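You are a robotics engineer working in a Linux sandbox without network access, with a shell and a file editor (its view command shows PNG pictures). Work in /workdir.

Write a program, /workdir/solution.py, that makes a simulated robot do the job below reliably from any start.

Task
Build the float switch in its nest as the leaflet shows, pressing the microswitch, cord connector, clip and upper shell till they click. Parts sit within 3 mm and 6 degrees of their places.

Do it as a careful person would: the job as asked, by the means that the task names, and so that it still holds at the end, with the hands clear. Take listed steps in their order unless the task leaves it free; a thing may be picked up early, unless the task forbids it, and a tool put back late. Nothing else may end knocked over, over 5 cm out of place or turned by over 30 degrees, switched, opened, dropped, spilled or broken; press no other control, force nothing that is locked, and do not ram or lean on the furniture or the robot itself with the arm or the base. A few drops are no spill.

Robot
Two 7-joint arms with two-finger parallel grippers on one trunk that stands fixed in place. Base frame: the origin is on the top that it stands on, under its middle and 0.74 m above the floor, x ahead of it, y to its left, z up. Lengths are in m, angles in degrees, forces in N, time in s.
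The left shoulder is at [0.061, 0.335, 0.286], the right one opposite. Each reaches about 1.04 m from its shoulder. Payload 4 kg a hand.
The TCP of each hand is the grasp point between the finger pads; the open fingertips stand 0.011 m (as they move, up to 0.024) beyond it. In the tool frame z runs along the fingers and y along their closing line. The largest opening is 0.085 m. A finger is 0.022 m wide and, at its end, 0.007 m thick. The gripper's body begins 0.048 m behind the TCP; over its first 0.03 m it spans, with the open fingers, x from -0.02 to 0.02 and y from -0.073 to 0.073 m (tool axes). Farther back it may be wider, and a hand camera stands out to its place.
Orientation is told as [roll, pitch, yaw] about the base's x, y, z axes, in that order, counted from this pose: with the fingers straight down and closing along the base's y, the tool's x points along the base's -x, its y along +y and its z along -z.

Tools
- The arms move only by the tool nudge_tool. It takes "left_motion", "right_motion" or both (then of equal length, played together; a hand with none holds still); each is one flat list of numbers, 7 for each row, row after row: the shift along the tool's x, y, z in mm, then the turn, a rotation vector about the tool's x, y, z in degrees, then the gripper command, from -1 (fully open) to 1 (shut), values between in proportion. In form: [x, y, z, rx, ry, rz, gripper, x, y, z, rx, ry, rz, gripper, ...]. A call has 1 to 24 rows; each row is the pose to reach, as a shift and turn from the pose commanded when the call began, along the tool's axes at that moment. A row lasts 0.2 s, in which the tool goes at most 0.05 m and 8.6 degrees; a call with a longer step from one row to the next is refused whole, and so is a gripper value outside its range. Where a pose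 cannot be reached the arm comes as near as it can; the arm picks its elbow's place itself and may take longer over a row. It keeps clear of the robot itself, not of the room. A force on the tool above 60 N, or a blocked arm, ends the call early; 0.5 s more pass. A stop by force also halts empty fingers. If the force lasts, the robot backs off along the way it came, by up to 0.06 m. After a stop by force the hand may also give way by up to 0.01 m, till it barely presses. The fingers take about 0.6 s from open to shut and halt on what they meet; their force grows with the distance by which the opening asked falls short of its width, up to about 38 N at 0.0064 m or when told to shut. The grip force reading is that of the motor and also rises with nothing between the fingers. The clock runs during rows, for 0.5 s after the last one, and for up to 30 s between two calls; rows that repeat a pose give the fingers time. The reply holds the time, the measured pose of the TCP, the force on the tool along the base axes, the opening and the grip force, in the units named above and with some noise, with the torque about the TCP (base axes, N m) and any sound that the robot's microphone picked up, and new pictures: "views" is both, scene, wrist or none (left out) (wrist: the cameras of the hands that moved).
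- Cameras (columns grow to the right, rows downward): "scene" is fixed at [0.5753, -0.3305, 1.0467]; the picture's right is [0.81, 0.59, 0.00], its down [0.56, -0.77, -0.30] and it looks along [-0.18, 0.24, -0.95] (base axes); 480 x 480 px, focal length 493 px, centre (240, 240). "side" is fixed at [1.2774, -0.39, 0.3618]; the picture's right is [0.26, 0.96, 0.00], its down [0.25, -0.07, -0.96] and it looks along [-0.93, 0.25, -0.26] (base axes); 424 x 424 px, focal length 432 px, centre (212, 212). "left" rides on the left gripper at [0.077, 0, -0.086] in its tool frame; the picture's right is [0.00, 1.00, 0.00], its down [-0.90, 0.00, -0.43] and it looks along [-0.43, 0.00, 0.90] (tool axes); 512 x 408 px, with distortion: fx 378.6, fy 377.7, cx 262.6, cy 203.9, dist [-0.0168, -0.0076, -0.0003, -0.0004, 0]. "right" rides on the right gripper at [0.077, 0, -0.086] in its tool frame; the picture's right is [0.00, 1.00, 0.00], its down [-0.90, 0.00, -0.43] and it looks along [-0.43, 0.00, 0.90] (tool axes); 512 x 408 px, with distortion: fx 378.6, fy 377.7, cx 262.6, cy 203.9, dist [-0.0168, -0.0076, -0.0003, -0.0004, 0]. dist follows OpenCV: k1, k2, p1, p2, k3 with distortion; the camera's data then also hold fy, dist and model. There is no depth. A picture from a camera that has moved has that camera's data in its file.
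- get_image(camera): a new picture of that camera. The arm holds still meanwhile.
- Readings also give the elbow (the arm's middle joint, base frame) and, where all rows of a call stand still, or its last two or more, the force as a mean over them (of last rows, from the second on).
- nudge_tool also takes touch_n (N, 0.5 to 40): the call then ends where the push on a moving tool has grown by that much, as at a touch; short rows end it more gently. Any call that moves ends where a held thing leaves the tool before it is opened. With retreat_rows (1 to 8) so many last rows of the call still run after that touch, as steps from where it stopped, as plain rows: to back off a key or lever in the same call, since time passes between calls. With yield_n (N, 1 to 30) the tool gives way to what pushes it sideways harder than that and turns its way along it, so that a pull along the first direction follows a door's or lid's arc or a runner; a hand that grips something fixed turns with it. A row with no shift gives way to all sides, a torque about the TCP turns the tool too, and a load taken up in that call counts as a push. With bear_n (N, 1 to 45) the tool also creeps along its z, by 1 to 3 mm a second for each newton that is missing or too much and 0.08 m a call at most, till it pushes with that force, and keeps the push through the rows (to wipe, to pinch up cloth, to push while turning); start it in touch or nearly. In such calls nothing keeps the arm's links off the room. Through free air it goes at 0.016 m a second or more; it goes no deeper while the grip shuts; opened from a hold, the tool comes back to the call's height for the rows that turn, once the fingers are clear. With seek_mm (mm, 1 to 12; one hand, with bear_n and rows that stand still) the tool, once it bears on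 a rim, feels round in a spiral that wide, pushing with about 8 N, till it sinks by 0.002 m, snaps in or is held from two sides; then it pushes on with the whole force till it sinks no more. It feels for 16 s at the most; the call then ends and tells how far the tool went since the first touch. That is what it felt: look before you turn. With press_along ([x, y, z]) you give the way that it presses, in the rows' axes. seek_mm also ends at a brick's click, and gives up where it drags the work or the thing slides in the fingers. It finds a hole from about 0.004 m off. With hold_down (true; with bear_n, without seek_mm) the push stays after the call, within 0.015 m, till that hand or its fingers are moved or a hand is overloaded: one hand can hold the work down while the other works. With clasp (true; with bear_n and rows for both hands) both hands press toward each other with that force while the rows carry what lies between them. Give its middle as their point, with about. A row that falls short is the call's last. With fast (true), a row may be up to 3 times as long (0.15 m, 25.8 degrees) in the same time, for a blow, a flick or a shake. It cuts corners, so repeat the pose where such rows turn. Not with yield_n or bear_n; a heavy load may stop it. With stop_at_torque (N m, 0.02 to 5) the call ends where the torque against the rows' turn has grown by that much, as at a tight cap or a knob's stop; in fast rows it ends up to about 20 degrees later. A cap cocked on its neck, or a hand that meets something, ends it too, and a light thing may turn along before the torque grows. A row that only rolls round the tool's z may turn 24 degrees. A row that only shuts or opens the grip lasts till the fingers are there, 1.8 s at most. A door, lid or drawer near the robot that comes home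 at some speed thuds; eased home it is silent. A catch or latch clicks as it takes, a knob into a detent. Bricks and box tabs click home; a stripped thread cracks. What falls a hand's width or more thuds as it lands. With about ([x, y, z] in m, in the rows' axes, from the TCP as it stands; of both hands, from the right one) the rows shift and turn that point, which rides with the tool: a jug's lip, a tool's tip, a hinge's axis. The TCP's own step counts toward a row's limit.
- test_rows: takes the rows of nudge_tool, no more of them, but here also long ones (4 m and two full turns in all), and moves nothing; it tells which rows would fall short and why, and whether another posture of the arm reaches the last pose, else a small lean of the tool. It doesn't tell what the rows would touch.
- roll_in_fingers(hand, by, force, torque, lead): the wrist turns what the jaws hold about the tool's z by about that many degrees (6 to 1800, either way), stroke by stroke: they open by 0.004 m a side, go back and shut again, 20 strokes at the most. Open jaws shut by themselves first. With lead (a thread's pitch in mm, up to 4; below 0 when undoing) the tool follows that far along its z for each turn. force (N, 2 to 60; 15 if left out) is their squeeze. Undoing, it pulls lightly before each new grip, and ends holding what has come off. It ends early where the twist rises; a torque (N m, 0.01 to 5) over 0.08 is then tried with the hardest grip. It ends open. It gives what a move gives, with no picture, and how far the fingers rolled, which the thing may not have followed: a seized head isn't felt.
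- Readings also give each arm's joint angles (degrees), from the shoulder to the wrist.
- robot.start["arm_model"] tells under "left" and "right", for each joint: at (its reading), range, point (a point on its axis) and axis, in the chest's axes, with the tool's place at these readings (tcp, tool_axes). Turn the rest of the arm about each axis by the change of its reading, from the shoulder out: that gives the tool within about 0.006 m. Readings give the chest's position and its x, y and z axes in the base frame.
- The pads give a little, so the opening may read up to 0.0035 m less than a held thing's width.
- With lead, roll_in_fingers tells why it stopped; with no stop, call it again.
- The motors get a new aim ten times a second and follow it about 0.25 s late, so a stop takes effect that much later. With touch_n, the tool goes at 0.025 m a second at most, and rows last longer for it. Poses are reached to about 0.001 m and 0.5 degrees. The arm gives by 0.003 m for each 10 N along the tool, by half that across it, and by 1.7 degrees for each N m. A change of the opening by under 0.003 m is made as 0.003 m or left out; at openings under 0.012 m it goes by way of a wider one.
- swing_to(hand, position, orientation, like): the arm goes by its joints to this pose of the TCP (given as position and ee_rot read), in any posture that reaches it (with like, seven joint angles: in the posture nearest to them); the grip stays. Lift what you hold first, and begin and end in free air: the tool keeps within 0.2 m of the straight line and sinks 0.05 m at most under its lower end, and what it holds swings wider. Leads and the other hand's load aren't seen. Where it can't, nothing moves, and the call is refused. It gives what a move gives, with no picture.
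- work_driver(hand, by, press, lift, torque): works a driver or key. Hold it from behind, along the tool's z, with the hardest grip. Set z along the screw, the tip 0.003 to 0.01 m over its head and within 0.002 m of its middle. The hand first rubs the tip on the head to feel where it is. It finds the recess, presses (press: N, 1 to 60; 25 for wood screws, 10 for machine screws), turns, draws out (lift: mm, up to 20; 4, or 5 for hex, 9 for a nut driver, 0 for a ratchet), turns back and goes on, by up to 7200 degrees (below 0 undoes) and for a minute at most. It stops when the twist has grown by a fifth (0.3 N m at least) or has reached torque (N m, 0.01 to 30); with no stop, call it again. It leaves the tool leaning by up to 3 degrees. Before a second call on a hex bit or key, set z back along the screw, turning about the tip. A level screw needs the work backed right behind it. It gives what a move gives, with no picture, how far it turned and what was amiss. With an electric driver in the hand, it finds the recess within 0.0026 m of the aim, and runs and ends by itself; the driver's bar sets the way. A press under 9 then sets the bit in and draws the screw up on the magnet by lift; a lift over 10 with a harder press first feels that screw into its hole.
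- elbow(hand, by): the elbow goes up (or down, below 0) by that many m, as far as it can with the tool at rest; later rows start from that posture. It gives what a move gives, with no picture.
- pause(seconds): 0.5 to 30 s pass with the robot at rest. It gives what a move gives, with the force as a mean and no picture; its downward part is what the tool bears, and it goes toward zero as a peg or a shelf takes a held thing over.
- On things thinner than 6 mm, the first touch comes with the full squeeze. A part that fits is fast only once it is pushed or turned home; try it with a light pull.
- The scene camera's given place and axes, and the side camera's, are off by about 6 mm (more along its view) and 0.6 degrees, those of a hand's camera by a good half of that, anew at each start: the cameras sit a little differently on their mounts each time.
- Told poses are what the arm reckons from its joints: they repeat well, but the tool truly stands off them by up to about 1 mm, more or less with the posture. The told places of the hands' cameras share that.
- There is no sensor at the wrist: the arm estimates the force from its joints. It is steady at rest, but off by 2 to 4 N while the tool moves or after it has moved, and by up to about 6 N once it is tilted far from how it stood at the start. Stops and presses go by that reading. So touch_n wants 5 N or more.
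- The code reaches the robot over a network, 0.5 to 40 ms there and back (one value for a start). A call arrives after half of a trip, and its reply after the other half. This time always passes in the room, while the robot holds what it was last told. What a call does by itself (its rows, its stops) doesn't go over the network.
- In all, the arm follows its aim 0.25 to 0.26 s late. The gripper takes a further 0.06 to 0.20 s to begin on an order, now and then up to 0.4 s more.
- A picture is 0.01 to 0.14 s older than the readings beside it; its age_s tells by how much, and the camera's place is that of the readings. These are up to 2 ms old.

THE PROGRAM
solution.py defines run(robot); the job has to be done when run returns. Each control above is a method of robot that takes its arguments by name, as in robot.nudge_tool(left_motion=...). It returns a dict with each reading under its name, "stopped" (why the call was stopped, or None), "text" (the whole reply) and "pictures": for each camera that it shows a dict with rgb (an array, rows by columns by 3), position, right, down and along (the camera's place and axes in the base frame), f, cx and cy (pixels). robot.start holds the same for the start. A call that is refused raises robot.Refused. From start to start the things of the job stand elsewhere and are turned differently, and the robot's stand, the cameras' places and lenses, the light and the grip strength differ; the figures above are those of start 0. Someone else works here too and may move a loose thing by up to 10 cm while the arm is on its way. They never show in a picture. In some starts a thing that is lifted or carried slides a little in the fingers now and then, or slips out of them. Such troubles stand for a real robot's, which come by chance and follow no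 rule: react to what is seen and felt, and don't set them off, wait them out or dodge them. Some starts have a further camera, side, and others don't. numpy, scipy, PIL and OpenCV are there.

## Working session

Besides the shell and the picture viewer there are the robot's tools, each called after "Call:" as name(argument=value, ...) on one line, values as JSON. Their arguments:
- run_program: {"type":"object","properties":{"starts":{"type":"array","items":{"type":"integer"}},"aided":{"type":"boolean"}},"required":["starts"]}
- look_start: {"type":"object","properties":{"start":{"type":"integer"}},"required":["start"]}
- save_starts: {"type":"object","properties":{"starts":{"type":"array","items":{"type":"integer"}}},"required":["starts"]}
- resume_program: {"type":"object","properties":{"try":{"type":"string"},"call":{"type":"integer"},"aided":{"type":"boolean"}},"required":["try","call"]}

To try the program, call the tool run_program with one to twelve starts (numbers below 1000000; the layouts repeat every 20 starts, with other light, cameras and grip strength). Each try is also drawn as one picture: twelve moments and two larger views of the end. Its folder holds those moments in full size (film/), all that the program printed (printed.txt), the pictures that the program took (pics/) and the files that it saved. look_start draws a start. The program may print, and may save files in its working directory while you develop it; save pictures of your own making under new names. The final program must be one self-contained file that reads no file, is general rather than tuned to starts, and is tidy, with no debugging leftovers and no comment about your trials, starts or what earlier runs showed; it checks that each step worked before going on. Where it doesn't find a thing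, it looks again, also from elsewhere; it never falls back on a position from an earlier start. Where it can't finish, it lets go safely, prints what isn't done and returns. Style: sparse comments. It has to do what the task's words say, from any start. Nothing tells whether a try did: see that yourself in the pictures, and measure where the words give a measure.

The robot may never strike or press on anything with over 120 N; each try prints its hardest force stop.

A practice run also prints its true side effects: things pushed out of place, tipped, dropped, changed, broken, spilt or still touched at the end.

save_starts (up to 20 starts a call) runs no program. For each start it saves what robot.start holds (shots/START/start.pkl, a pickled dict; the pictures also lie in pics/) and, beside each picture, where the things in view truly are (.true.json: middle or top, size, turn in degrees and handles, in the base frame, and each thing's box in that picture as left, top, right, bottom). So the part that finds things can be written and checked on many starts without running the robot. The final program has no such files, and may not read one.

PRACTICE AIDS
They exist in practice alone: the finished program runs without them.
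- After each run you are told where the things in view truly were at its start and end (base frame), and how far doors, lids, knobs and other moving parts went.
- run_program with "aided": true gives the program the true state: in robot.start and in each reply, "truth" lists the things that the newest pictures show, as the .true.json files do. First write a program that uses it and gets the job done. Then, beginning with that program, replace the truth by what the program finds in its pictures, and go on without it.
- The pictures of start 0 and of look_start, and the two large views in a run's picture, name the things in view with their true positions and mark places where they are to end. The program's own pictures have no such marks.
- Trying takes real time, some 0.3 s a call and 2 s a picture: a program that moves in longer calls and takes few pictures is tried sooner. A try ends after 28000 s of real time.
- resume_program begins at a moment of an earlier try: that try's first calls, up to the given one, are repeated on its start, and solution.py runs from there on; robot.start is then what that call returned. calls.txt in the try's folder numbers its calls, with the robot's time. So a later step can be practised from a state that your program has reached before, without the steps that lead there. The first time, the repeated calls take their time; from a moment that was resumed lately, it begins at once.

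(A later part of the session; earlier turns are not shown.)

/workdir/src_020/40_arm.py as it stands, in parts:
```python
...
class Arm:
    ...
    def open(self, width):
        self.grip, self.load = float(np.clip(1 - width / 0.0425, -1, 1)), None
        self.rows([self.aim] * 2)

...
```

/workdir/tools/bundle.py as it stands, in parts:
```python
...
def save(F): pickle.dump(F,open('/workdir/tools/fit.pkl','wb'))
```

Call:
run_program(starts=[10,11,12,13,15,17], aided=true)

```text
start 10: the program ran to its end; ended at 367 s after 249 calls; force stops 0; side effects: none; picture: runs/021_start10/film.png
truly, at the start (base frame, m): lower shell middle [0.419, -0.272, 0.009], turned 52.0 degrees; ball cage middle [0.341, -0.119, 0.008], turned -131.0 degrees; striker middle [0.573, -0.243, 0.01], turned -49.0 degrees; steel ball middle [0.362, -0.034, 0.01], turned 143.0 degrees; microswitch middle [0.347, 0.017, 0.005], turned -108.0 degrees; cord connector middle [0.508, 0.103, 0.008], turned -127.0 degrees; cage clip middle [0.571, 0.132, 0.008], turned -149.0 degrees; upper shell middle [0.646, 0.026, 0.014], turned -164.0 degrees; leaflet middle [0.495, 0.282, 0.133], turned 2.0 degrees
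truly, at the end (base frame, m): lower shell middle [0.452, -0.05, 0.017], turned 0.0 degrees; ball cage middle [0.435, -0.05, 0.02], turned 0.0 degrees; striker middle [0.455, -0.05, 0.025], turned -1.0 degrees; steel ball middle [0.43, -0.05, 0.024], turned 143.0 degrees; microswitch middle [0.475, -0.05, 0.023], turned 0.0 degrees; cord connector middle [0.51, -0.05, 0.022], turned -1.0 degrees; cage clip middle [0.435, -0.05, 0.032], turned 180.0 degrees; upper shell middle [0.452, -0.05, 0.032], turned 0.0 degrees
ALL DONE
END sim time 366.7 calls 249 real 297

start 11: the program crashed; ended at 22 s after 15 calls; force stops 0; side effects: none; picture: runs/021_start11/film.png
truly, at the start (base frame, m): lower shell middle [0.148, -0.037, 0.009], turned 17.0 degrees; ball cage middle [0.41, -0.188, 0.008], turned -98.0 degrees; striker middle [0.365, 0.165, 0.01], turned -84.0 degrees; steel ball middle [0.426, 0.037, 0.01], turned -87.0 degrees; microswitch middle [0.488, 0.064, 0.005], turned -58.0 degrees; cord connector middle [0.64, -0.213, 0.008], turned 23.0 degrees; cage clip middle [0.298, -0.176, 0.008], turned 52.0 degrees; upper shell middle [0.638, -0.002, 0.014], turned 47.0 degrees; leaflet middle [0.393, 0.312, 0.133], turned -6.0 degrees
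truly, at the end (base frame, m): lower shell middle [0.148, -0.037, 0.009], turned 17.0 degrees; ball cage middle [0.41, -0.188, 0.008], turned -98.0 degrees; striker middle [0.365, 0.165, 0.01], turned -84.0 degrees; steel ball middle [0.426, 0.037, 0.01], turned -87.0 degrees; microswitch middle [0.488, 0.064, 0.005], turned -58.0 degrees; cord connector middle [0.64, -0.213, 0.008], turned 23.0 degrees; cage clip middle [0.298, -0.176, 0.008], turned 52.0 degrees; upper shell middle [0.638, -0.002, 0.014], turned 47.0 degrees; leaflet middle [0.393, 0.312, 0.133], turned -6.0 degrees
END sim time 21.4 calls 15 real 15
Traceback (most recent call last):
  File "solution.py", line 1496, in run
    _run(spy)
    ~~~~^^^^^
  File "solution.py", line 1451, in run
    Builder(robot).run()
    ~~~~~~~~~~~~~~~~~~^^
  File "solution.py", line 1431, in run
    cell.survey()
    ~~~~~~~~~~~^^
  File "solution.py", line 1057, in survey
    raise Trouble('the nest is not where it seemed to be')
<run_path>.Trouble: the nest is not where it seemed to be

start 12: the program ran to its end; ended at 383 s after 261 calls; force stops 0; side effects: none; picture: runs/021_start12/film.png
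truly, at the start (base frame, m): lower shell middle [0.138, -0.203, 0.009], turned -117.0 degrees; ball cage middle [0.449, -0.228, 0.008], turned -19.0 degrees; striker middle [0.379, 0.117, 0.01], turned -3.0 degrees; steel ball middle [0.262, -0.474, 0.01], turned 11.0 degrees; microswitch middle [0.317, 0.034, 0.005], turned 127.0 degrees; cord connector middle [0.345, -0.281, 0.008], turned 117.0 degrees; cage clip middle [0.213, 0.026, 0.008], turned 60.0 degrees; upper shell middle [0.416, -0.097, 0.014], turned 70.0 degrees; leaflet middle [0.653, -0.168, 0.133], turned -72.0 degrees
truly, at the end (base frame, m): lower shell middle [0.3, -0.152, 0.017], turned -90.0 degrees; ball cage middle [0.3, -0.134, 0.02], turned -90.0 degrees; striker middle [0.3, -0.156, 0.025], turned -89.0 degrees; steel ball middle [0.3, -0.13, 0.024], turned 121.0 degrees; microswitch middle [0.3, -0.174, 0.023], turned -90.0 degrees; cord connector middle [0.3, -0.21, 0.022], turned -90.0 degrees; cage clip middle [0.3, -0.134, 0.032], turned 91.0 degrees; upper shell middle [0.3, -0.152, 0.032], turned -90.0 degrees
ALL DONE
END sim time 383.3 calls 261 real 320

start 13: the program ran to its end; ended at 350 s after 256 calls; force stops 0; side effects: none; picture: runs/021_start13/film.png
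truly, at the start (base frame, m): lower shell middle [0.205, -0.054, 0.009], turned 39.0 degrees; ball cage middle [0.423, -0.169, 0.008], turned 173.0 degrees; striker middle [0.498, 0.039, 0.01], turned 77.0 degrees; steel ball middle [0.535, -0.177, 0.01], turned 5.0 degrees; microswitch middle [0.43, 0.088, 0.005], turned 129.0 degrees; cord connector middle [0.308, -0.059, 0.008], turned 164.0 degrees; cage clip middle [0.623, 0.032, 0.008], turned -50.0 degrees; upper shell middle [0.322, -0.212, 0.014], turned 157.0 degrees; leaflet middle [0.468, 0.313, 0.133], turned 8.0 degrees
truly, at the end (base frame, m): lower shell middle [0.452, -0.05, 0.017], turned 0.0 degrees; ball cage middle [0.435, -0.05, 0.02], turned 0.0 degrees; striker middle [0.456, -0.05, 0.025], turned 0.0 degrees; steel ball middle [0.43, -0.05, 0.024], turned 6.0 degrees; microswitch middle [0.474, -0.05, 0.023], turned 0.0 degrees; cord connector middle [0.51, -0.05, 0.022], turned 0.0 degrees; cage clip middle [0.435, -0.05, 0.032], turned 0.0 degrees; upper shell middle [0.452, -0.05, 0.032], turned 0.0 degrees
TROUBLE the cord connector is no longer there 108.8 82
ALL DONE
END sim time 350.3 calls 256 real 300

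start 15: the program ran to its end; ended at 533 s after 345 calls; force stops 0; side effects: none; picture: runs/021_start15/film.png
truly, at the start (base frame, m): lower shell middle [0.294, -0.111, 0.009], turned 132.0 degrees; ball cage middle [0.295, -0.382, 0.008], turned -80.0 degrees; striker middle [0.412, -0.199, 0.01], turned 49.0 degrees; steel ball middle [0.392, -0.329, 0.01], turned 20.0 degrees; microswitch middle [0.125, -0.1, 0.005], turned -22.0 degrees; cord connector middle [0.424, -0.392, 0.008], turned -27.0 degrees; cage clip middle [0.18, -0.315, 0.008], turned 138.0 degrees; upper shell middle [0.512, -0.293, 0.014], turned 62.0 degrees; leaflet middle [0.497, 0.011, 0.133], turned -39.0 degrees
truly, at the end (base frame, m): lower shell middle [0.213, -0.213, 0.017], turned -45.0 degrees; ball cage middle [0.201, -0.201, 0.02], turned -45.0 degrees; striker middle [0.216, -0.217, 0.025], turned -45.0 degrees; steel ball middle [0.198, -0.199, 0.024], turned 170.0 degrees; microswitch middle [0.229, -0.229, 0.023], turned -45.0 degrees; cord connector middle [0.255, -0.254, 0.022], turned -45.0 degrees; cage clip middle [0.201, -0.201, 0.032], turned 135.0 degrees; upper shell middle [0.213, -0.213, 0.032], turned -45.0 degrees
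ALL DONE
END sim time 532.7 calls 345 real 404

start 17: the program ran to its end; ended at 414 s after 309 calls; force stops 0; side effects: none; picture: runs/021_start17/film.png
truly, at the start (base frame, m): lower shell middle [0.237, -0.215, 0.009], turned -153.0 degrees; ball cage middle [0.228, -0.037, 0.008], turned 174.0 degrees; striker middle [0.246, 0.037, 0.01], turned 39.0 degrees; steel ball middle [0.603, -0.134, 0.01], turned -58.0 degrees; microswitch middle [0.188, 0.02, 0.005], turned 32.0 degrees; cord connector middle [0.335, -0.267, 0.008], turned -166.0 degrees; cage clip middle [0.464, -0.175, 0.008], turned -143.0 degrees; upper shell middle [0.488, 0.031, 0.014], turned -61.0 degrees; leaflet middle [0.425, 0.257, 0.133], turned -8.0 degrees
truly, at the end (base frame, m): lower shell middle [0.402, -0.1, 0.017], turned 0.0 degrees; ball cage middle [0.384, -0.101, 0.02], turned 0.0 degrees; striker middle [0.404, -0.101, 0.025], turned -2.0 degrees; steel ball middle [0.384, -0.101, 0.024], turned 1.0 degrees; microswitch middle [0.424, -0.1, 0.023], turned 0.0 degrees; cord connector middle [0.46, -0.1, 0.022], turned 0.0 degrees; cage clip middle [0.388, -0.101, 0.034], turned 179.0 degrees; upper shell middle [0.488, 0.031, 0.014], turned -61.0 degrees; leaflet middle [0.425, 0.257, 0.133], turned -8.0 degrees
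TROUBLE the clip did not click 349.6 262
TROUBLE the clip did not click 371.6 278
TROUBLE the clip did not click 393.8 294
TROUBLE the clip did not click 414.2 309
END sim time 414.2 calls 309 real 363
```

```bash
cd /workdir && python3 tools/rep.py 21; cat runs/021_start11/notes.txt; ls runs/021_start11/pics
```

```text
## 021_start10 DONE snaps 4 ['END sim time 366.7 calls 249 real 297']
    microswitch : SLID (-0.2 -0.0 -0.6 | -0.0 -3.3 -0.0) kept 0.592 free 0.737 px 1.721 TRUE c(22.0 -0.1 58.0) yaw -1 tilt 0 z [0.06, 0.071]
    microswitch : SLID (0.3 0.0 0.6 | 0.0 2.9 0.1) kept 0.655 free 0.74 px 1.615 TRUE c(22.4 0.1 16.3) yaw 0 tilt 3 z [0.019, 0.031]
## 021_start11 NOT DONE snaps 0 ['END sim time 21.4 calls 15 real 15']
     : Traceback (most recent call last):
## 021_start12 DONE snaps 4 ['END sim time 383.3 calls 261 real 320']
    microswitch : SLID (-0.1 -0.2 0.5 | -0.0 -2.6 0.0) kept 0.617 free 0.747 px 1.007 TRUE c(22.1 0.2 16.6) yaw -0 tilt 0 z [0.019, 0.03]
    striker : SLID (-0.6 -0.1 -1.0 | -0.0 2.1 0.1) kept 0.476 free 0.687 px 1.884 TRUE c(3.6 0.4 52.9) yaw 1 tilt 0 z [0.05, 0.07]
    upper shell : SLID (-0.3 0.1 -0.7 | -0.1 0.8 0.1) kept 0.741 free 0.9 px 1.278 TRUE c(-56.5 116.3 73.8) yaw 160 tilt 0 z [0.067, 0.096]
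    upper shell : SLID (0.2 -0.2 -0.0 | -0.1 0.3 0.1) kept 0.782 free 0.883 px 0.978 TRUE c(-1.1 0.6 49.5) yaw 0 tilt 1 z [0.043, 0.072]
## 021_start13 DONE snaps 4 ['END sim time 350.3 calls 256 real 300']
    cord connector : TROUBLE the cord connector is no longer there 108.8 82
    upper shell : SLID (-0.3 0.1 -0.7 | -0.0 1.0 0.1) kept 0.762 free 0.895 px 1.121 TRUE c(-131.8 -160.9 76.0) yaw 157 tilt 0 z [0.069, 0.097]
    upper shell : SLID (0.3 -0.2 0.1 | -0.1 0.0 0.0) kept 0.767 free 0.867 px 1.133 TRUE c(-2.3 1.3 26.7) yaw 0 tilt 1 z [0.019, 0.049]
## 021_start15 DONE snaps 4 ['END sim time 532.7 calls 345 real 404']
    cord connector : grasp (0, 0) False [('right', 1.51), ('right', 0.61)]
    cord connector : set down at (338.2 -324.0 0.0 | 0.0 0.0 -44.9)
    ball cage : grasp (0, 0) False [('right', 0.98), ('right', 0.92)]
    ball cage : set down at (338.2 -300.0 0.0 | 0.0 0.0 -44.9)
    striker : SLID (-0.4 -0.0 0.1 | 0.0 1.8 -0.1) kept 0.585 free 0.767 px 0.979 TRUE c(3.9 -0.1 53.7) yaw -0 tilt 0 z [0.052, 0.072]
    steel ball : grasp (0, 0) False [('right', 1.24), ('right', 0.09), ('right', 0.71), ('right', 0.19), ('right', 0.61), ('right', 0.29)]
    steel ball : set down at (338.2 -300.0 0.0 | 0.0 0.0 -44.9)
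    upper shell : grasp (0, 0) False [('right', 1.06), ('right', 0.16)]
    upper shell : set down at (194.2 -36.0 0.0 | 0.0 0.0 -44.9)
    upper shell : SLID (-0.2 -0.2 -0.3 | -0.2 0.5 0.0) kept 0.792 free 0.89 px 0.926 TRUE c(-142.2 112.3 82.7) yaw -0 tilt 0 z [0.077, 0.106]
    upper shell : SLID (-0.3 -0.1 -0.5 | -0.1 0.7 0.0) kept 0.816 free 0.912 px 0.828 TRUE c(-142.9 113.0 74.7) yaw -0 tilt 0 z [0.069, 0.098]
## 021_start17 NOT DONE snaps 2 ['END sim time 414.2 calls 309 real 363']
    steel ball : SLID (1.0 -0.0 -0.8 | 0.0 0.0 0.0) kept 0.382 free 0.466 px 1.109 TRUE c(201.1 -32.8 58.2) yaw -58 tilt 0 z [0.056, 0.075]
    steel ball : SLID (-0.3 0.7 0.1 | -0.0 0.0 0.0) kept 0.341 free 0.431 px 2.204 TRUE c(-20.3 -2.1 40.1) yaw 2 tilt 0 z [0.038, 0.057]
    clip : down (1.4 -1.3 8.9 | -0.5 -0.5 0.3) [1.6 1.2 1.6] proud 9.273
    clip : down (0.3 -0.2 3.8 | 0.1 0.1 0.2) [0.5 0.9 0.3] proud 3.894
    clip : down (-0.0 -0.1 3.7 | 0.1 0.0 0.2) [1.3 0.7 0.3] proud 3.759
    clip : down (0.5 -0.1 3.6 | 0.1 0.1 0.2) [0.1 1.6 0.2] proud 3.703
    clip : down (0.6 -0.1 2.7 | 0.1 0.0 0.2) [ 0.3 -1.3 -0.6] proud 2.757
    clip : TROUBLE the clip did not click 349.6 262
    clip : TROUBLE the clip did not click 371.6 278
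    clip : TROUBLE the clip did not click 393.8 294
    clip : NOTE resync (1.2 1.4 0.7 | -0.5 -0.1 -0.1)
    clip : TROUBLE the clip did not click 414.2 309
nest (386.0 -56.1 0.0 | 0.0 0.0 0.0) 0.839
leaflet (366.0 207.9 0.0 | 0.0 0.0 -6.0) 0.905
mount right [-3.6446  1.176  -2.209 ] [0.2036 0.1243 0.3759] 0.779
mount right [-3.5786  1.051  -2.3205] [0.1595 0.0831 0.3617] 0.743
mount right [-3.6041  1.202  -2.0026] [0.2258 0.1079 0.3642] 0.772
mount right [-3.6494  1.017  -2.2106] [0.149  0.1365 0.383 ] 0.742
nest (408.1 -48.3 0.9 | 0.0 0.0 -0.0) 0.252
END sim time 21.4 calls 15 real 15
000_left.json
000_left.png
000_right.json
000_right.png
000_scene.json
000_scene.png
000_side.json
000_side.png
006_scene.json
006_scene.png
010_right.json
010_right.png
012_right.json
012_right.png
014_right.json
014_right.png
017_right.json
017_right.png
018_right.json
018_right.png
```

```bash
cd /workdir && sed -n '/===== ball cage/,$p' runs/021_start17/notes.txt | cut -c1-230 | head -150
```

```text
===== ball cage 147.4 106
recognise ball cage 0.665 (227.3 -37.2 0.3 | -0.0 0.0 173.8)
grasp (0, 0) True [('right', 1.62), ('left', 1.79), ('right', 2.13), ('left', 0.98)]
track (227.3 -37.2 0.5 | -0.0 0.0 173.7) 0.669
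track (227.4 -37.2 0.2 | -0.0 0.0 173.7) 0.629
gripped (227.7 -37.3 0.2 | 0.0 -0.1 173.8) 0.6 width 0.027 in hand (-0.3 -0.0 -0.5 | -0.2 -0.1 -0.1)
in hand (-0.1 0.0 -0.1 | -0.0 0.0 0.0) kept 0.614 free 0.614 px 0.11 0.027
in hand (0.2 0.1 0.2 | 0.1 -0.1 0.0) kept 0.607 free 0.612 px 0.234 0.027
nest moved (0.5 0.0 0.2 | -0.0 -0.0 -0.0) 0.81 / lower shell (-0.1 0.3 -0.0 | -0.0 0.0 0.1) 0.69
hover error (-0.7 -0.1 42.4 | -0.0 0.3 -0.2)
in hand (0.2 0.0 0.2 | 0.1 -0.1 0.0) kept 0.593 free 0.602 px 0.242 0.027
nest moved (0.1 0.0 -0.4 | -0.0 -0.0 -0.0) 0.84 / lower shell (-0.2 0.3 -0.0 | 0.0 -0.0 0.2) 0.63
hover error (-0.3 -0.2 20.6 | -0.1 0.3 -0.2)
in hand (-0.1 0.1 -0.0 | 0.1 0.4 0.1) kept 0.608 free 0.616 px 0.256 0.027
down (0.2 -0.1 -0.1 | 0.1 0.0 -0.2) [-0.3  1.   3.2] proud -0.085
nest moved (0.1 0.0 -0.2 | -0.0 -0.0 0.0) 0.84 / lower shell (-0.2 0.2 -0.0 | -0.0 -0.0 0.2) 0.66 / ball cage (0.2 -0.1 0.0 | 0.0 0.0 -0.1) 0.69
built ball cage (0.5 -0.0 0.6 | 0.2 0.3 -0.2) 0.703 TRUE c(-17.1 -0.1 12.2) yaw 0 tilt 0 z [0.012, 0.028]
===== striker 180.3 128
recognise striker 0.72 (245.6 37.4 -0.1 | 0.0 0.0 39.1)
grasp (0, 0) True [('right', 1.68), ('left', 0.93), ('right', 0.78), ('left', 0.43)]
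track (245.3 37.8 -0.2 | 0.0 0.0 39.8) 0.736
track (245.4 37.2 -0.2 | 0.0 0.0 39.0) 0.677
gripped (245.2 37.2 -0.2 | -0.0 0.2 39.5) 0.638 width 0.018 in hand (-0.5 -0.0 0.2 | -0.0 0.2 0.5)
in hand (-0.7 0.0 -1.1 | 0.0 -0.3 -0.2) kept 0.63 free 0.682 px 0.432 0.018
in hand (-0.3 -0.0 -0.3 | -0.0 0.5 -0.2) kept 0.628 free 0.657 px 0.258 0.018
nest moved (-0.2 -0.0 0.1 | -0.0 -0.0 0.0) 0.85 / lower shell (0.0 0.4 -0.0 | -0.0 -0.0 0.3) 0.56 / ball cage (0.3 -0.1 0.0 | 0.0 0.0 -0.1) 0.63
hover error (-0.2 -0.0 36.3 | -0.1 -0.3 -0.1)
in hand (-0.3 0.0 -0.4 | 0.0 0.2 -0.0) kept 0.7 free 0.702 px 0.237 0.018
nest moved (0.1 -0.2 -0.1 | -0.0 -0.0 -0.0) 0.84 / lower shell (0.0 0.4 -0.0 | -0.0 -0.0 0.1) 0.56 / ball cage (0.2 -0.3 0.0 | 0.0 0.0 0.1) 0.58
hover error (-1.8 0.5 18.2 | 0.0 0.2 -0.1)
in hand (-4.8 0.3 -1.0 | 0.1 14.1 -0.1) kept 0.428 free 0.471 px 9.819 0.018
down (-0.0 -0.6 -0.0 | -0.0 0.1 -0.1) [-0.7  1.5  1.9] proud 0.013
nest moved (-0.1 0.1 -0.1 | -0.0 -0.0 -0.0) 0.85 / lower shell (0.0 0.4 -0.0 | -0.0 -0.0 0.1) 0.56 / ball cage (0.3 -0.6 0.0 | 0.0 0.0 -0.2) 0.68
built striker (0.3 -0.5 0.3 | 0.0 0.1 -0.3) 0.746 TRUE c(5.0 -1.0 17.2) yaw 0 tilt 0 z [0.015, 0.035]
===== steel ball 207.6 150
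recognise steel ball 0.51 (602.3 -133.1 -0.1 | -0.0 0.0 -0.2)
grasp (0, 0) True [('right', 1.75), ('left', 2.19), ('right', 0.85), ('left', 1.29), ('right', 2.07), ('left', 2.09)]
mount right [-0.4768 -0.8209 -3.9237] [-0.0035  0.2173 -0.2473] 0.692
mount right [-0.5231 -0.8881 -4.3692] [ 0.011   0.2425 -0.24  ] 0.714
mount right [-0.4761 -0.7208 -3.596 ] [ 0.0137  0.2365 -0.1829] 0.73
mount right [-0.541  -0.849  -4.2481] [ 0.0333  0.2589 -0.213 ] 0.762
track (604.6 -132.4 -0.1 | -0.0 0.0 1.0) 0.308
track (604.5 -132.4 -0.1 | -0.0 -0.0 -0.1) 0.443
gripped (604.3 -132.6 -0.1 | 0.1 0.0 120.0) 0.425 width 0.019 in hand (0.1 -0.0 0.2 | 0.0 -0.1 119.9)
in hand (1.0 -0.0 -0.8 | 0.0 0.0 0.0) kept 0.382 free 0.466 px 1.109 0.019
SLID (1.0 -0.0 -0.8 | 0.0 0.0 0.0) kept 0.382 free 0.466 px 1.109 TRUE c(201.1 -32.8 58.2) yaw -58 tilt 0 z [0.056, 0.075]
in hand (-0.6 -0.0 -1.0 | -0.0 -0.0 0.0) kept 0.405 free 0.478 px 0.431 0.019
nest moved (1.3 1.1 0.1 | 0.0 -0.0 0.2) 0.70 / lower shell (0.7 0.3 0.0 | -0.0 0.0 0.1) 0.74 / ball cage (0.4 -0.5 0.0 | 0.0 0.0 -0.2) 0.75
hover error (-2.0 -1.1 47.3 | 0.1 -0.0 0.0)
in hand (-0.3 0.7 0.1 | -0.0 0.0 0.0) kept 0.341 free 0.431 px 2.204 0.019
SLID (-0.3 0.7 0.1 | -0.0 0.0 0.0) kept 0.341 free 0.431 px 2.204 TRUE c(-20.3 -2.1 40.1) yaw 2 tilt 0 z [0.038, 0.057]
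nest moved (1.0 0.2 -0.1 | 0.0 -0.0 0.0) 0.86 / lower shell (0.4 0.2 0.0 | -0.0 0.0 0.1) 0.71 / ball cage (-0.1 -0.4 0.0 | 0.0 -0.0 -0.2) 0.75
hover error (-0.7 0.5 22.7 | 0.1 -0.0 0.1)
in hand (0.2 -0.1 0.3 | -0.0 0.0 0.0) kept 0.412 free 0.422 px 0.207 0.019
nest moved (-0.0 -0.2 0.0 | 0.0 -0.0 0.0) 0.92 / lower shell (0.2 0.2 0.0 | -0.0 0.0 0.1) 0.71 / ball cage (0.1 -0.4 0.0 | 0.0 -0.0 -0.2) 0.74
hover error (0.4 0.3 22.8 | 0.1 -0.0 -0.0)
in hand (0.4 0.1 0.6 | 0.0 0.0 0.0) kept 0.352 free 0.378 px 0.277 0.019
down (0.5 -0.1 7.6 | 0.2 -0.0 -0.0) [-1.  -0.1 -1.5] proud 7.654
nest moved (0.2 0.1 0.0 | 0.0 -0.0 -0.0) 0.87 / lower shell (-0.2 0.1 0.0 | -0.0 -0.0 0.2) 0.77 / ball cage (0.3 -0.4 0.0 | 0.0 0.0 -0.1) 0.80
built steel ball (0.0 -0.1 -0.1 | -0.2 0.3 0.1) 0.48 TRUE c(-20.5 -1.3 17.1) yaw 2 tilt 5 z [0.014, 0.035]
===== clip 247.7 184
recognise clip 0.66 (466.0 -174.5 -0.0 | 0.0 0.0 37.8)
grasp (0, 0) True [('right', 0.91), ('left', 0.97), ('right', 0.89), ('left', 0.5)]
track (463.6 -175.0 0.2 | 0.0 0.0 37.3) 0.665
track (463.6 -175.1 -0.2 | -0.0 -0.0 37.3) 0.721
gripped (463.4 -175.0 -0.3 | 0.1 -0.2 37.3) 0.665 width 0.033 in hand (-0.2 0.0 0.4 | -0.0 -0.3 -0.0)
in hand (-0.6 0.0 -0.6 | -0.0 0.5 0.0) kept 0.628 free 0.645 px 0.447 0.033
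in hand (-0.2 -0.0 -0.2 | 0.0 0.2 0.0) kept 0.62 free 0.627 px 0.146 0.033
nest moved (-0.6 -0.6 0.1 | -0.0 -0.0 0.8) 0.37 / lower shell (-0.1 -0.4 -0.0 | 0.0 0.0 0.4) 0.24 / ball cage (0.2 -0.7 0.0 | 0.0 -0.0 -0.1) 0.21
hover error (0.2 0.3 39.2 | -0.2 -0.1 0.2)
in hand (-0.1 -0.0 -0.1 | 0.0 0.2 -0.0) kept 0.633 free 0.633 px 0.123 0.033
nest moved (-0.6 -0.6 -0.1 | -0.0 0.0 0.8) 0.31 / lower shell (-0.5 -0.4 0.0 | 0.0 0.0 0.5) 0.19 / ball cage (0.1 -0.5 0.0 | 0.0 -0.0 -0.1) 0.16
hover error (0.1 0.1 13.5 | -0.1 -0.1 0.2)
   [nudge_tool t=299.6] stopped in row 12 (left hand): the force on the tool changed by as much as was asked; the commanded pose now lies on the row's line, as far along as the tool got
in hand (0.0 0.0 -0.1 | 0.0 -0.1 -0.0) kept 0.631 free 0.642 px 0.244 0.033
down (1.4 -1.3 8.9 | -0.5 -0.5 0.3) [1.6 1.2 1.6] proud 9.273
in hand (-0.0 -0.0 -0.0 | -0.0 0.1 -0.0) kept 0.624 free 0.624 px 0.094 0.033
nest moved (-0.6 -0.1 0.3 | 0.0 0.0 0.1) 0.23 / lower shell (-0.2 -0.1 0.0 | 0.0 -0.0 0.6) 0.13 / ball cage (0.4 -0.3 -0.0 | -0.0 0.0 -0.0) 0.14
hover error (-0.0 0.3 16.9 | 0.1 -0.2 0.2)
in hand (-0.0 0.0 -0.1 | -0.0 0.1 -0.0) kept 0.642 free 0.644 px 0.115 0.033
nest moved (-0.7 -0.6 -0.1 | -0.0 -0.0 0.8) 0.33 / lower shell (-0.5 -0.0 0.0 | -0.0 -0.0 0.1) 0.16 / ball cage (0.1 -0.8 0.0 | 0.0 -0.0 -0.1) 0.23
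hover error (0.2 0.5 12.6 | 0.1 -0.2 0.2)
   [nudge_tool t=306.3] stopped in row 14 (left hand): the force on the tool changed by as much as was asked; the commanded pose now lies on the row's line, as far along as the tool got
in hand (0.2 0.0 -0.0 | -0.0 -0.4 -0.1) kept 0.588 free 0.611 px 0.556 0.033
down (0.3 -0.2 3.8 | 0.1 0.1 0.2) [0.5 0.9 0.3] proud 3.894
in hand (-0.1 -0.0 -0.1 | 0.0 0.2 0.0) kept 0.625 free 0.627 px 0.139 0.033
nest moved (-0.6 -0.6 -0.2 | -0.0 0.0 0.9) 0.31 / lower shell (-0.4 -0.4 0.0 | 0.0 0.0 0.7) 0.19 / ball cage (0.3 -0.6 0.0 | 0.0 -0.0 -0.1) 0.18
hover error (0.9 -0.0 18.6 | 0.1 0.0 0.2)
in hand (-0.2 0.0 -0.2 | 0.0 0.3 -0.0) kept 0.629 free 0.633 px 0.151 0.033
nest moved (-0.6 -0.6 -0.2 | -0.0 0.0 0.9) 0.31 / lower shell (-0.4 0.1 0.0 | 0.0 0.0 -0.2) 0.15 / ball cage (0.3 -0.6 -0.0 | 0.0 0.0 -0.2) 0.17
hover error (-0.4 0.4 13.2 | 0.1 0.0 0.2)
   [nudge_tool t=313.1] stopped in row 15 (left hand): the force on the tool changed by as much as was asked; the commanded pose now lies on the row's line, as far along as the tool got
in hand (-0.1 0.0 -0.2 | 0.0 0.1 -0.0) kept 0.609 free 0.618 px 0.224 0.033
down (-0.0 -0.1 3.7 | 0.1 0.0 0.2) [1.3 0.7 0.3] proud 3.759
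in hand (-0.1 0.0 -0.1 | 0.0 0.2 0.0) kept 0.623 free 0.624 px 0.141 0.033
nest moved (-0.7 -0.6 -0.1 | -0.0 0.0 0.9) 0.32 / lower shell (-0.4 -0.2 0.0 | 0.0 0.0 0.5) 0.15 / ball cage (0.1 -0.7 0.0 | 0.0 -0.0 -0.2) 0.17
hover error (-1.2 0.1 18.2 | 0.1 0.1 0.2)
in hand (-0.1 0.0 -0.1 | 0.0 0.2 0.0) kept 0.62 free 0.628 px 0.134 0.033
nest moved (-0.7 -0.6 -0.3 | -0.0 0.0 0.8) 0.27 / lower shell (-0.3 0.0 0.0 | 0.0 -0.0 0.3) 0.11 / ball cage (0.0 -0.8 0.0 | 0.0 -0.0 -0.2) 0.29
hover error (-0.0 -0.6 13.1 | 0.1 0.0 0.2)
   [nudge_tool t=320.1] stopped in row 15 (left hand): the force on the tool changed by as much as was asked; the commanded pose now lies on the row's line, as far along as the tool got
in hand (0.0 0.0 -0.2 | -0.0 -0.2 -0.1) kept 0.61 free 0.629 px 0.483 0.033
down (0.5 -0.1 3.6 | 0.1 0.1 0.2) [0.1 1.6 0.2] proud 3.703
in hand (-0.1 0.0 -0.1 | 0.0 0.3 0.0) kept 0.621 free 0.632 px 0.181 0.033
nest moved (-0.9 -0.6 -0.0 | -0.0 -0.0 0.8) 0.34 / lower shell (-0.5 -0.2 0.0 | 0.0 -0.0 0.7) 0.19 / ball cage (0.3 -0.7 -0.0 | 0.0 0.0 -0.2) 0.24
hover error (1.3 -0.8 18.0 | 0.1 0.0 0.2)
in hand (-0.1 0.0 -0.0 | 0.0 0.2 -0.0) kept 0.634 free 0.636 px 0.169 0.033
nest moved (-0.7 -0.6 -0.1 | -0.0 -0.0 0.7) 0.34 / lower shell (-0.3 -0.2 0.0 | 0.0 0.0 0.3) 0.14 / ball cage (0.0 -0.6 0.0 | 0.0 -0.0 -0.1) 0.32
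hover error (0.5 -0.4 12.9 | 0.1 0.0 0.2)
   [nudge_tool t=326.6] stopped in row 13 (left hand): the force on the tool changed by as much as was asked; the commanded pose now lies on the row's line, as far along as the tool got
in hand (-0.1 0.0 0.2 | -0.0 1.0 -0.1) kept 0.539 free 0.606 px 0.931 0.033
down (0.6 -0.1 2.7 | 0.1 0.0 0.2) [ 0.3 -1.3 -0.6] proud 2.757
nest moved (-0.9 -0.7 0.5 | 0.0 -0.0 0.7) 0.40 / lower shell (-0.2 -0.5 0.0 | 0.0 0.0 -0.0) 0.29 / ball cage (0.4 -0.5 -0.0 | 0.0 0.0 -0.0) 0.21
built clip (0.7 -0.2 1.7 | -0.0 2.1 -0.7) 0.587 TRUE c(-16.5 -0.3 26.1) yaw 180 tilt 5 z [0.023, 0.044]
   [nudge_tool t=335.2] stopped in row 13 (left hand): the force on the tool changed by as much as was asked; the commanded pose now lies on the row's line, as far along as the tool got
press touch (0.7 0.3 -1.8 | -0.2 -0.3 -0.0) [ 0.  -0.2  0.8]
push 0.01 [ 0.9  0.3 17.4] (0.5 0.6 -1.2 | -0.8 0.0 0.0)
push 0.013 [ 1.3  0.9 22.5] (0.4 0.7 -1.1 | -0.9 0.0 0.0)
push 0.016 [ 1.6  0.2 26.6] (0.4 0.6 -1.1 | -1.1 0.1 0.0)
push 0.019 [ 1.9  1.1 31.4] (0.3 0.7 -1.0 | -1.3 0.1 -0.0)
push 0.022 [ 2.5  0.8 35.5] (0.2 0.6 -1.0 | -1.5 0.3 0.0)
push 0.025 [ 2.6  1.8 40.1] (0.1 0.7 -1.0 | -1.6 0.3 -0.1)
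push 0.028 [ 2.7  1.4 44.5] (0.1 0.7 -1.0 | -1.8 0.4 -0.0)
push 0.031 [ 3.1  2.3 49. ] (-0.0 0.7 -0.9 | -2.0 0.4 0.0)
nest moved (-1.2 -0.8 0.4 | 0.0 -0.0 0.6) 0.40 / lower shell (-0.3 -0.5 -0.0 | 0.0 -0.0 0.0) 0.31 / ball cage (0.1 -0.5 0.0 | 0.0 -0.0 -0.1) 0.21
built clip (0.3 -0.2 1.7 | 0.1 2.0 -0.9) 0.574 TRUE c(-16.5 -1.3 26.1) yaw 179 tilt 5 z [0.023, 0.044]
TROUBLE the clip did not click 349.6 262
   [nudge_tool t=355.9] stopped in row 11 (left hand): the force on the tool changed by as much as was asked; the commanded pose now lies on the row's line, as far along as the tool got
press touch (0.9 0.4 -1.5 | -0.2 -0.2 0.0) [-1.2  1.1 -0.1]
push 0.01 [-0.1  0.9 15.9] (0.8 0.4 -1.1 | -0.9 0.0 -0.1)
push 0.013 [ 0.2  0.2 20.2] (0.7 0.4 -1.0 | -1.1 0.0 -0.1)
push 0.016 [ 0.5  0.9 25. ] (0.6 0.3 -1.0 | -1.2 0.1 -0.1)
push 0.019 [ 0.3  0.7 29.4] (0.4 0.6 -0.9 | -1.4 0.2 -0.1)
push 0.022 [ 1.5  1.3 33.7] (0.3 0.6 -0.9 | -1.6 0.3 -0.1)
push 0.025 [ 1.5  1.1 38. ] (0.3 0.6 -0.9 | -1.8 0.4 -0.1)
push 0.028 [ 1.9  1.9 42.8] (0.2 0.6 -0.8 | -1.9 0.4 -0.1)
push 0.031 [ 2.1  1.3 47.2] (0.2 0.7 -0.8 | -2.1 0.5 -0.1)
push 0.034 [ 2.4  2.1 51.7] (0.2 0.7 -0.8 | -2.2 0.6 -0.1)
nest moved (-1.2 -0.8 0.4 | 0.0 -0.0 0.6) 0.40 / lower shell (-0.4 -0.2 0.0 | 0.0 0.0 0.1) 0.42 / ball cage (0.2 -0.5 0.0 | 0.0 -0.0 -0.1) 0.13
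built clip (1.5 0.1 1.0 | -0.3 -0.9 -1.1) 0.458 TRUE c(-15.3 -0.4 25.7) yaw 178 tilt 5 z [0.023, 0.044]
TROUBLE the clip did not click 371.6 278
   [nudge_tool t=378.2] stopped in row 13 (left hand): the force on the tool changed by as much as was asked; the commanded pose now lies on the row's line, as far along as the tool got
press touch (1.1 0.8 -1.3 | -0.5 -0.1 0.0) [ 1.1  1.7 -0.4]
push 0.01 [ 2.5  1.  15.7] (1.0 0.6 -0.9 | -1.2 0.1 -0.1)
push 0.013 [ 2.9  1.7 20.3] (1.0 0.6 -0.8 | -1.3 0.2 -0.1)
push 0.016 [ 2.6  1.7 25. ] (0.9 0.5 -0.8 | -1.5 0.2 -0.1)
push 0.019 [ 2.3  2.9 29.5] (0.8 0.4 -0.9 | -1.6 0.3 -0.1)
push 0.022 [ 2.2  2.5 33.8] (0.8 0.5 -0.9 | -1.8 0.3 -0.1)
push 0.025 [ 2.7  3.1 38.3] (0.8 0.6 -0.9 | -1.9 0.4 -0.1)
push 0.028 [ 4.1  2.  42.3] (0.7 0.6 -0.9 | -2.2 0.6 -0.1)
```

```bash
cd /workdir && cat tools/mont.py tools/lib.py tools/pfit.py | head -120; python3 - <<'E'
from PIL import Image
a=Image.open('/workdir/runs/021_start11/pics/006_scene.png').convert('RGB'); b=Image.open('/workdir/runs/021_start11/pics/018_right.png').convert('RGB')
m=Image.new('RGB',(480*2+1024,960)); m.paste(a.resize((960,960)),(0,0)); m.paste(b.resize((1024,816)),(960,0)); m.save('/tmp/m.png')
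E
```

```text
import sys,cv2,numpy as np
def mont(ims,cols,out,scale=1.0,labels=None):
    ims=[cv2.resize(i,None,fx=scale,fy=scale,interpolation=cv2.INTER_CUBIC if scale>1 else cv2.INTER_AREA) if scale!=1 else i.copy() for i in ims]
    h=max(i.shape[0] for i in ims); w=max(i.shape[1] for i in ims)
    rows=(len(ims)+cols-1)//cols
    M=np.zeros((rows*h,cols*w,3),np.uint8)
    for k,i in enumerate(ims):
        if i.ndim==2: i=cv2.cvtColor(i,cv2.COLOR_GRAY2BGR)
        if labels: cv2.putText(i,str(labels[k]),(3,14),0,0.5,(0,255,255),1)
        M[k//cols*h:k//cols*h+i.shape[0],k%cols*w:k%cols*w+i.shape[1]]=i
    cv2.imwrite(out,M)
if __name__=='__main__':
    out,cols,scale=sys.argv[1],int(sys.argv[2]),float(sys.argv[3])
    fs=sys.argv[4:]
    mont([cv2.imread(f) for f in fs],cols,out,scale,[f.replace('/pics','')[-28:] for f in fs])
import sys,pickle,json,glob
sys.path.insert(0,'/workdir/tools')
from mont import mont
for f in sorted(glob.glob('/workdir/src/[0-3]*.py')): exec(compile(open(f).read(),f,'exec'))
np.set_printoptions(precision=3,suppress=True,linewidth=170)
class FakeArm:
    def __init__(s,w=0.0851): s.mount=np.eye(4); s.width=w
def draw(view,items,half=None,scale=3,others=(),gamma=0.7,centre=None):
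    im=(255*(view.rgb[...,::-1]/255)**gamma).astype(np.uint8)
    Es=[Edges(view,m,T,2,others=others,spacing=2.5) for m,T in items]
    uv=np.vstack([e.uv for e in Es])
    c=(uv.min(0)+uv.max(0))/2 if centre is None else np.array(centre)
    if half is None: half=int((uv.max(0)-uv.min(0)).max()/2+8)
    c=np.round(c).astype(int)
    hx,hy=(half,half) if np.isscalar(half) else half
    M=np.array([[scale,0,scale*(hx-c[0])],[0,scale,scale*(hy-c[1])]],float)
    out=cv2.warpAffine(im,M,(int(2*hx*scale),int(2*hy*scale)),flags=cv2.INTER_CUBIC)
    for e,col in zip(Es,[(255,0,255),(0,255,255),(0,255,0),(255,255,0),(0,0,255),(255,0,0),(255,255,255),(0,128,255),(128,0,255)]):
        for p in e.uv@M[:,:2].T+M[:,2]: cv2.circle(out,tuple(np.round(p*8).astype(int)),7,col,-1,cv2.LINE_AA,3)
    return out
exec(open('/workdir/tools/lib.py').read())
def load_run(n): return pickle.load(open(glob.glob('/workdir/runs/%03d_*'%n)[0]+'/log.pkl','rb'))
def mk(log,i,side,mount):
    o=log[i][2]; a=FakeArm(o.get(side+'_width') or [l[2][side+'_width'] for l in log[:i] if side+'_width' in l[2]][-1]); a.mount=mount
    return View(o['pictures'][side],a)
def mountT(p,r): return twist(np.r_[np.array(p)*MM,np.radians(r)])
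def pose_text(T):
    return '(%.2f %.2f %.2f | %.2f %.2f %.2f)' % (*T[:3, 3] * 1000, *Rotation.from_matrix(T[:3, :3]).as_euler('xyz', degrees=True))
class PM(Model):
    def outline(self, eye, spacing):
        a, b = self.vertices[self.edges.T]
        front = np.einsum('eki,ei->ek', self.normals, eye - a) > 0
        live = np.flatnonzero((front[:, 0] != front[:, 1]) | (self.sharp & front.all(1)))
        seen = np.linalg.norm(np.cross(b - a, unit(eye - a))[live], axis=1)
        counts = np.round(seen / spacing + 0.1).astype(int)
        index = np.repeat(live, counts)
        share = np.concatenate([(np.arange(n) + 0.5) / n for n in counts] + [[]])
        pts=a[index] + share[:, None] * (b - a)[index]
        self.last=(index,share,pts)
        return pts, unit(b - a)[index]
def pfit(make,p0,psig,groups,spreads=(3,2,2,1.3,1.3,1,1,0.8,0.8),viewsig=0.15):
    """groups: list of [views, T, sigma6, others]"""
    p0=np.array(p0,float); psig=np.array(psig,float); n=len(p0)
    nv=sum(len(g[0]) for g in groups)
    N=n+6*len(groups)+3*nv; x=np.zeros(N)
    def par(x): return p0+x[:n]*psig
    def pose(x,k,j):
        s=groups[k][2]; sc=np.r_[np.multiply(s[:3],MM),np.radians(s[3:])]
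        o=n+6*len(groups)+3*j
        return shift(*(x[o:o+3]*viewsig*MM if j>=0 else (0,0,0)))@groups[k][1]@twist(x[n+6*k:n+6*k+6]*sc)
    for spread in spreads:
        m=PM(make(par(x))); ms=[np.vstack([v for v,_ in make(par(x+0.01*np.eye(N)[i]))])*MM for i in range(n)]
        H,b=np.eye(N),-x.copy(); j=0; sh=[]
        for k,(views,_,_,others) in enumerate(groups):
            for v in views:
                T=pose(x,k,j); e=Edges(v,m,T,int(2*spread+2),others,spacing=2.5)
                idx,share,pts=m.last
                sel=np.array([np.argmin(np.abs(pts-l).sum(1)) for l in e.local]); idx,share=idx[sel],share[sel][:,None]
                d,w=e.match(spread); sh.append(np.mean(w*np.exp(-.5*(d/.7)**2))); w=w/(1+(d/(.6*spread))**2)**2
                J=np.zeros((N,len(d)))
                for i in range(n):
                    a,bb=ms[i][m.edges[idx].T]
                    J[i]=((v.project(apply(T,a+share*(bb-a)))-e.uv)*e.normal).sum(1)/0.01
                o=n+6*len(groups)+3*j
                for i in list(range(n+6*k,n+6*k+6))+[o,o+1,o+2]:
                    J[i]=e.moved(pose(x+0.01*np.eye(N)[i],k,j))/0.01
                H+=(J*w)@J.T; b+=J@(w*d); j+=1
        x=x+np.linalg.solve(H,b)
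    sd=np.sqrt(np.diag(np.linalg.inv(H)))[:n]*psig
    return par(x),sd,[pose(x,k,-1) for k in range(len(groups))],np.round(sh,2)

import re
def load_dir(d): return pickle.load(open('/workdir/runs/'+d+'/log.pkl','rb'))
def mounts(d):
    out={}
    for l in open((glob.glob('/workdir/runs/'+d+'/notes.txt')+['/workdir/runs/'+d+'/printed.txt'])[0]):
        if l.startswith('mount'):
            v=[float(x) for x in re.findall(r'-?\d+\.?\d*(?:e-?\d+)?',l)]
            if v[6]>0.45: out.setdefault(l.split()[1],[]).append(v[:6])
    return {s:mountT(np.median(v[:4],0)[:3],np.median(v[:4],0)[3:]) for s,v in out.items()}
def bench_groups(dirs,name,model,offset,maxd=0.2,minshare=0.45,most=5):
    groups=[]
    for d in dirs:
        start,log=load_dir(d); M=mounts(d); cur={}
        for i,(k,a,o) in enumerate(log):
            if k!='get_image' or a['camera'] not in M: continue
            for t in o.get('truth',[]):
                if t['name']==name and t['foot_top_z'][0]<0.001:
                    v=mk(log,i,a['camera'],M[a['camera']]); c=np.array(t['centre']); uv=v.project(c[None])[0]
                    if np.linalg.norm(v.pose[:3,3]-c)<maxd and v.inside(uv,45):
                        T0=shift(c[0],c[1],0)@turn(z=t['yaw'])@shift(-offset*MM)
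                        T0=search(v,model,[T0],0.003)[0][1]
                        T,s=fit([v],model,T0,(2,2,.3,.1,.1,2))
                        if s>minshare and np.linalg.norm(T[:3,3]-T0[:3,3])<0.003: cur.setdefault((round(c[0]*200),round(c[1]*200),a['camera']),[]).append((v,T,s))
        for key,L in cur.items():
            L=sorted(L,key=lambda x:np.linalg.norm(x[0].pose[:3,3]-x[1][:3,3]))[:most]
            groups.append([[x[0] for x in L],L[0][1],(1,1,0.25,0.1,0.1,1),()])
    return groups
RUNS=['013_start0','014_start1','014_start2','014_start3','014_start4','014_start6']
```

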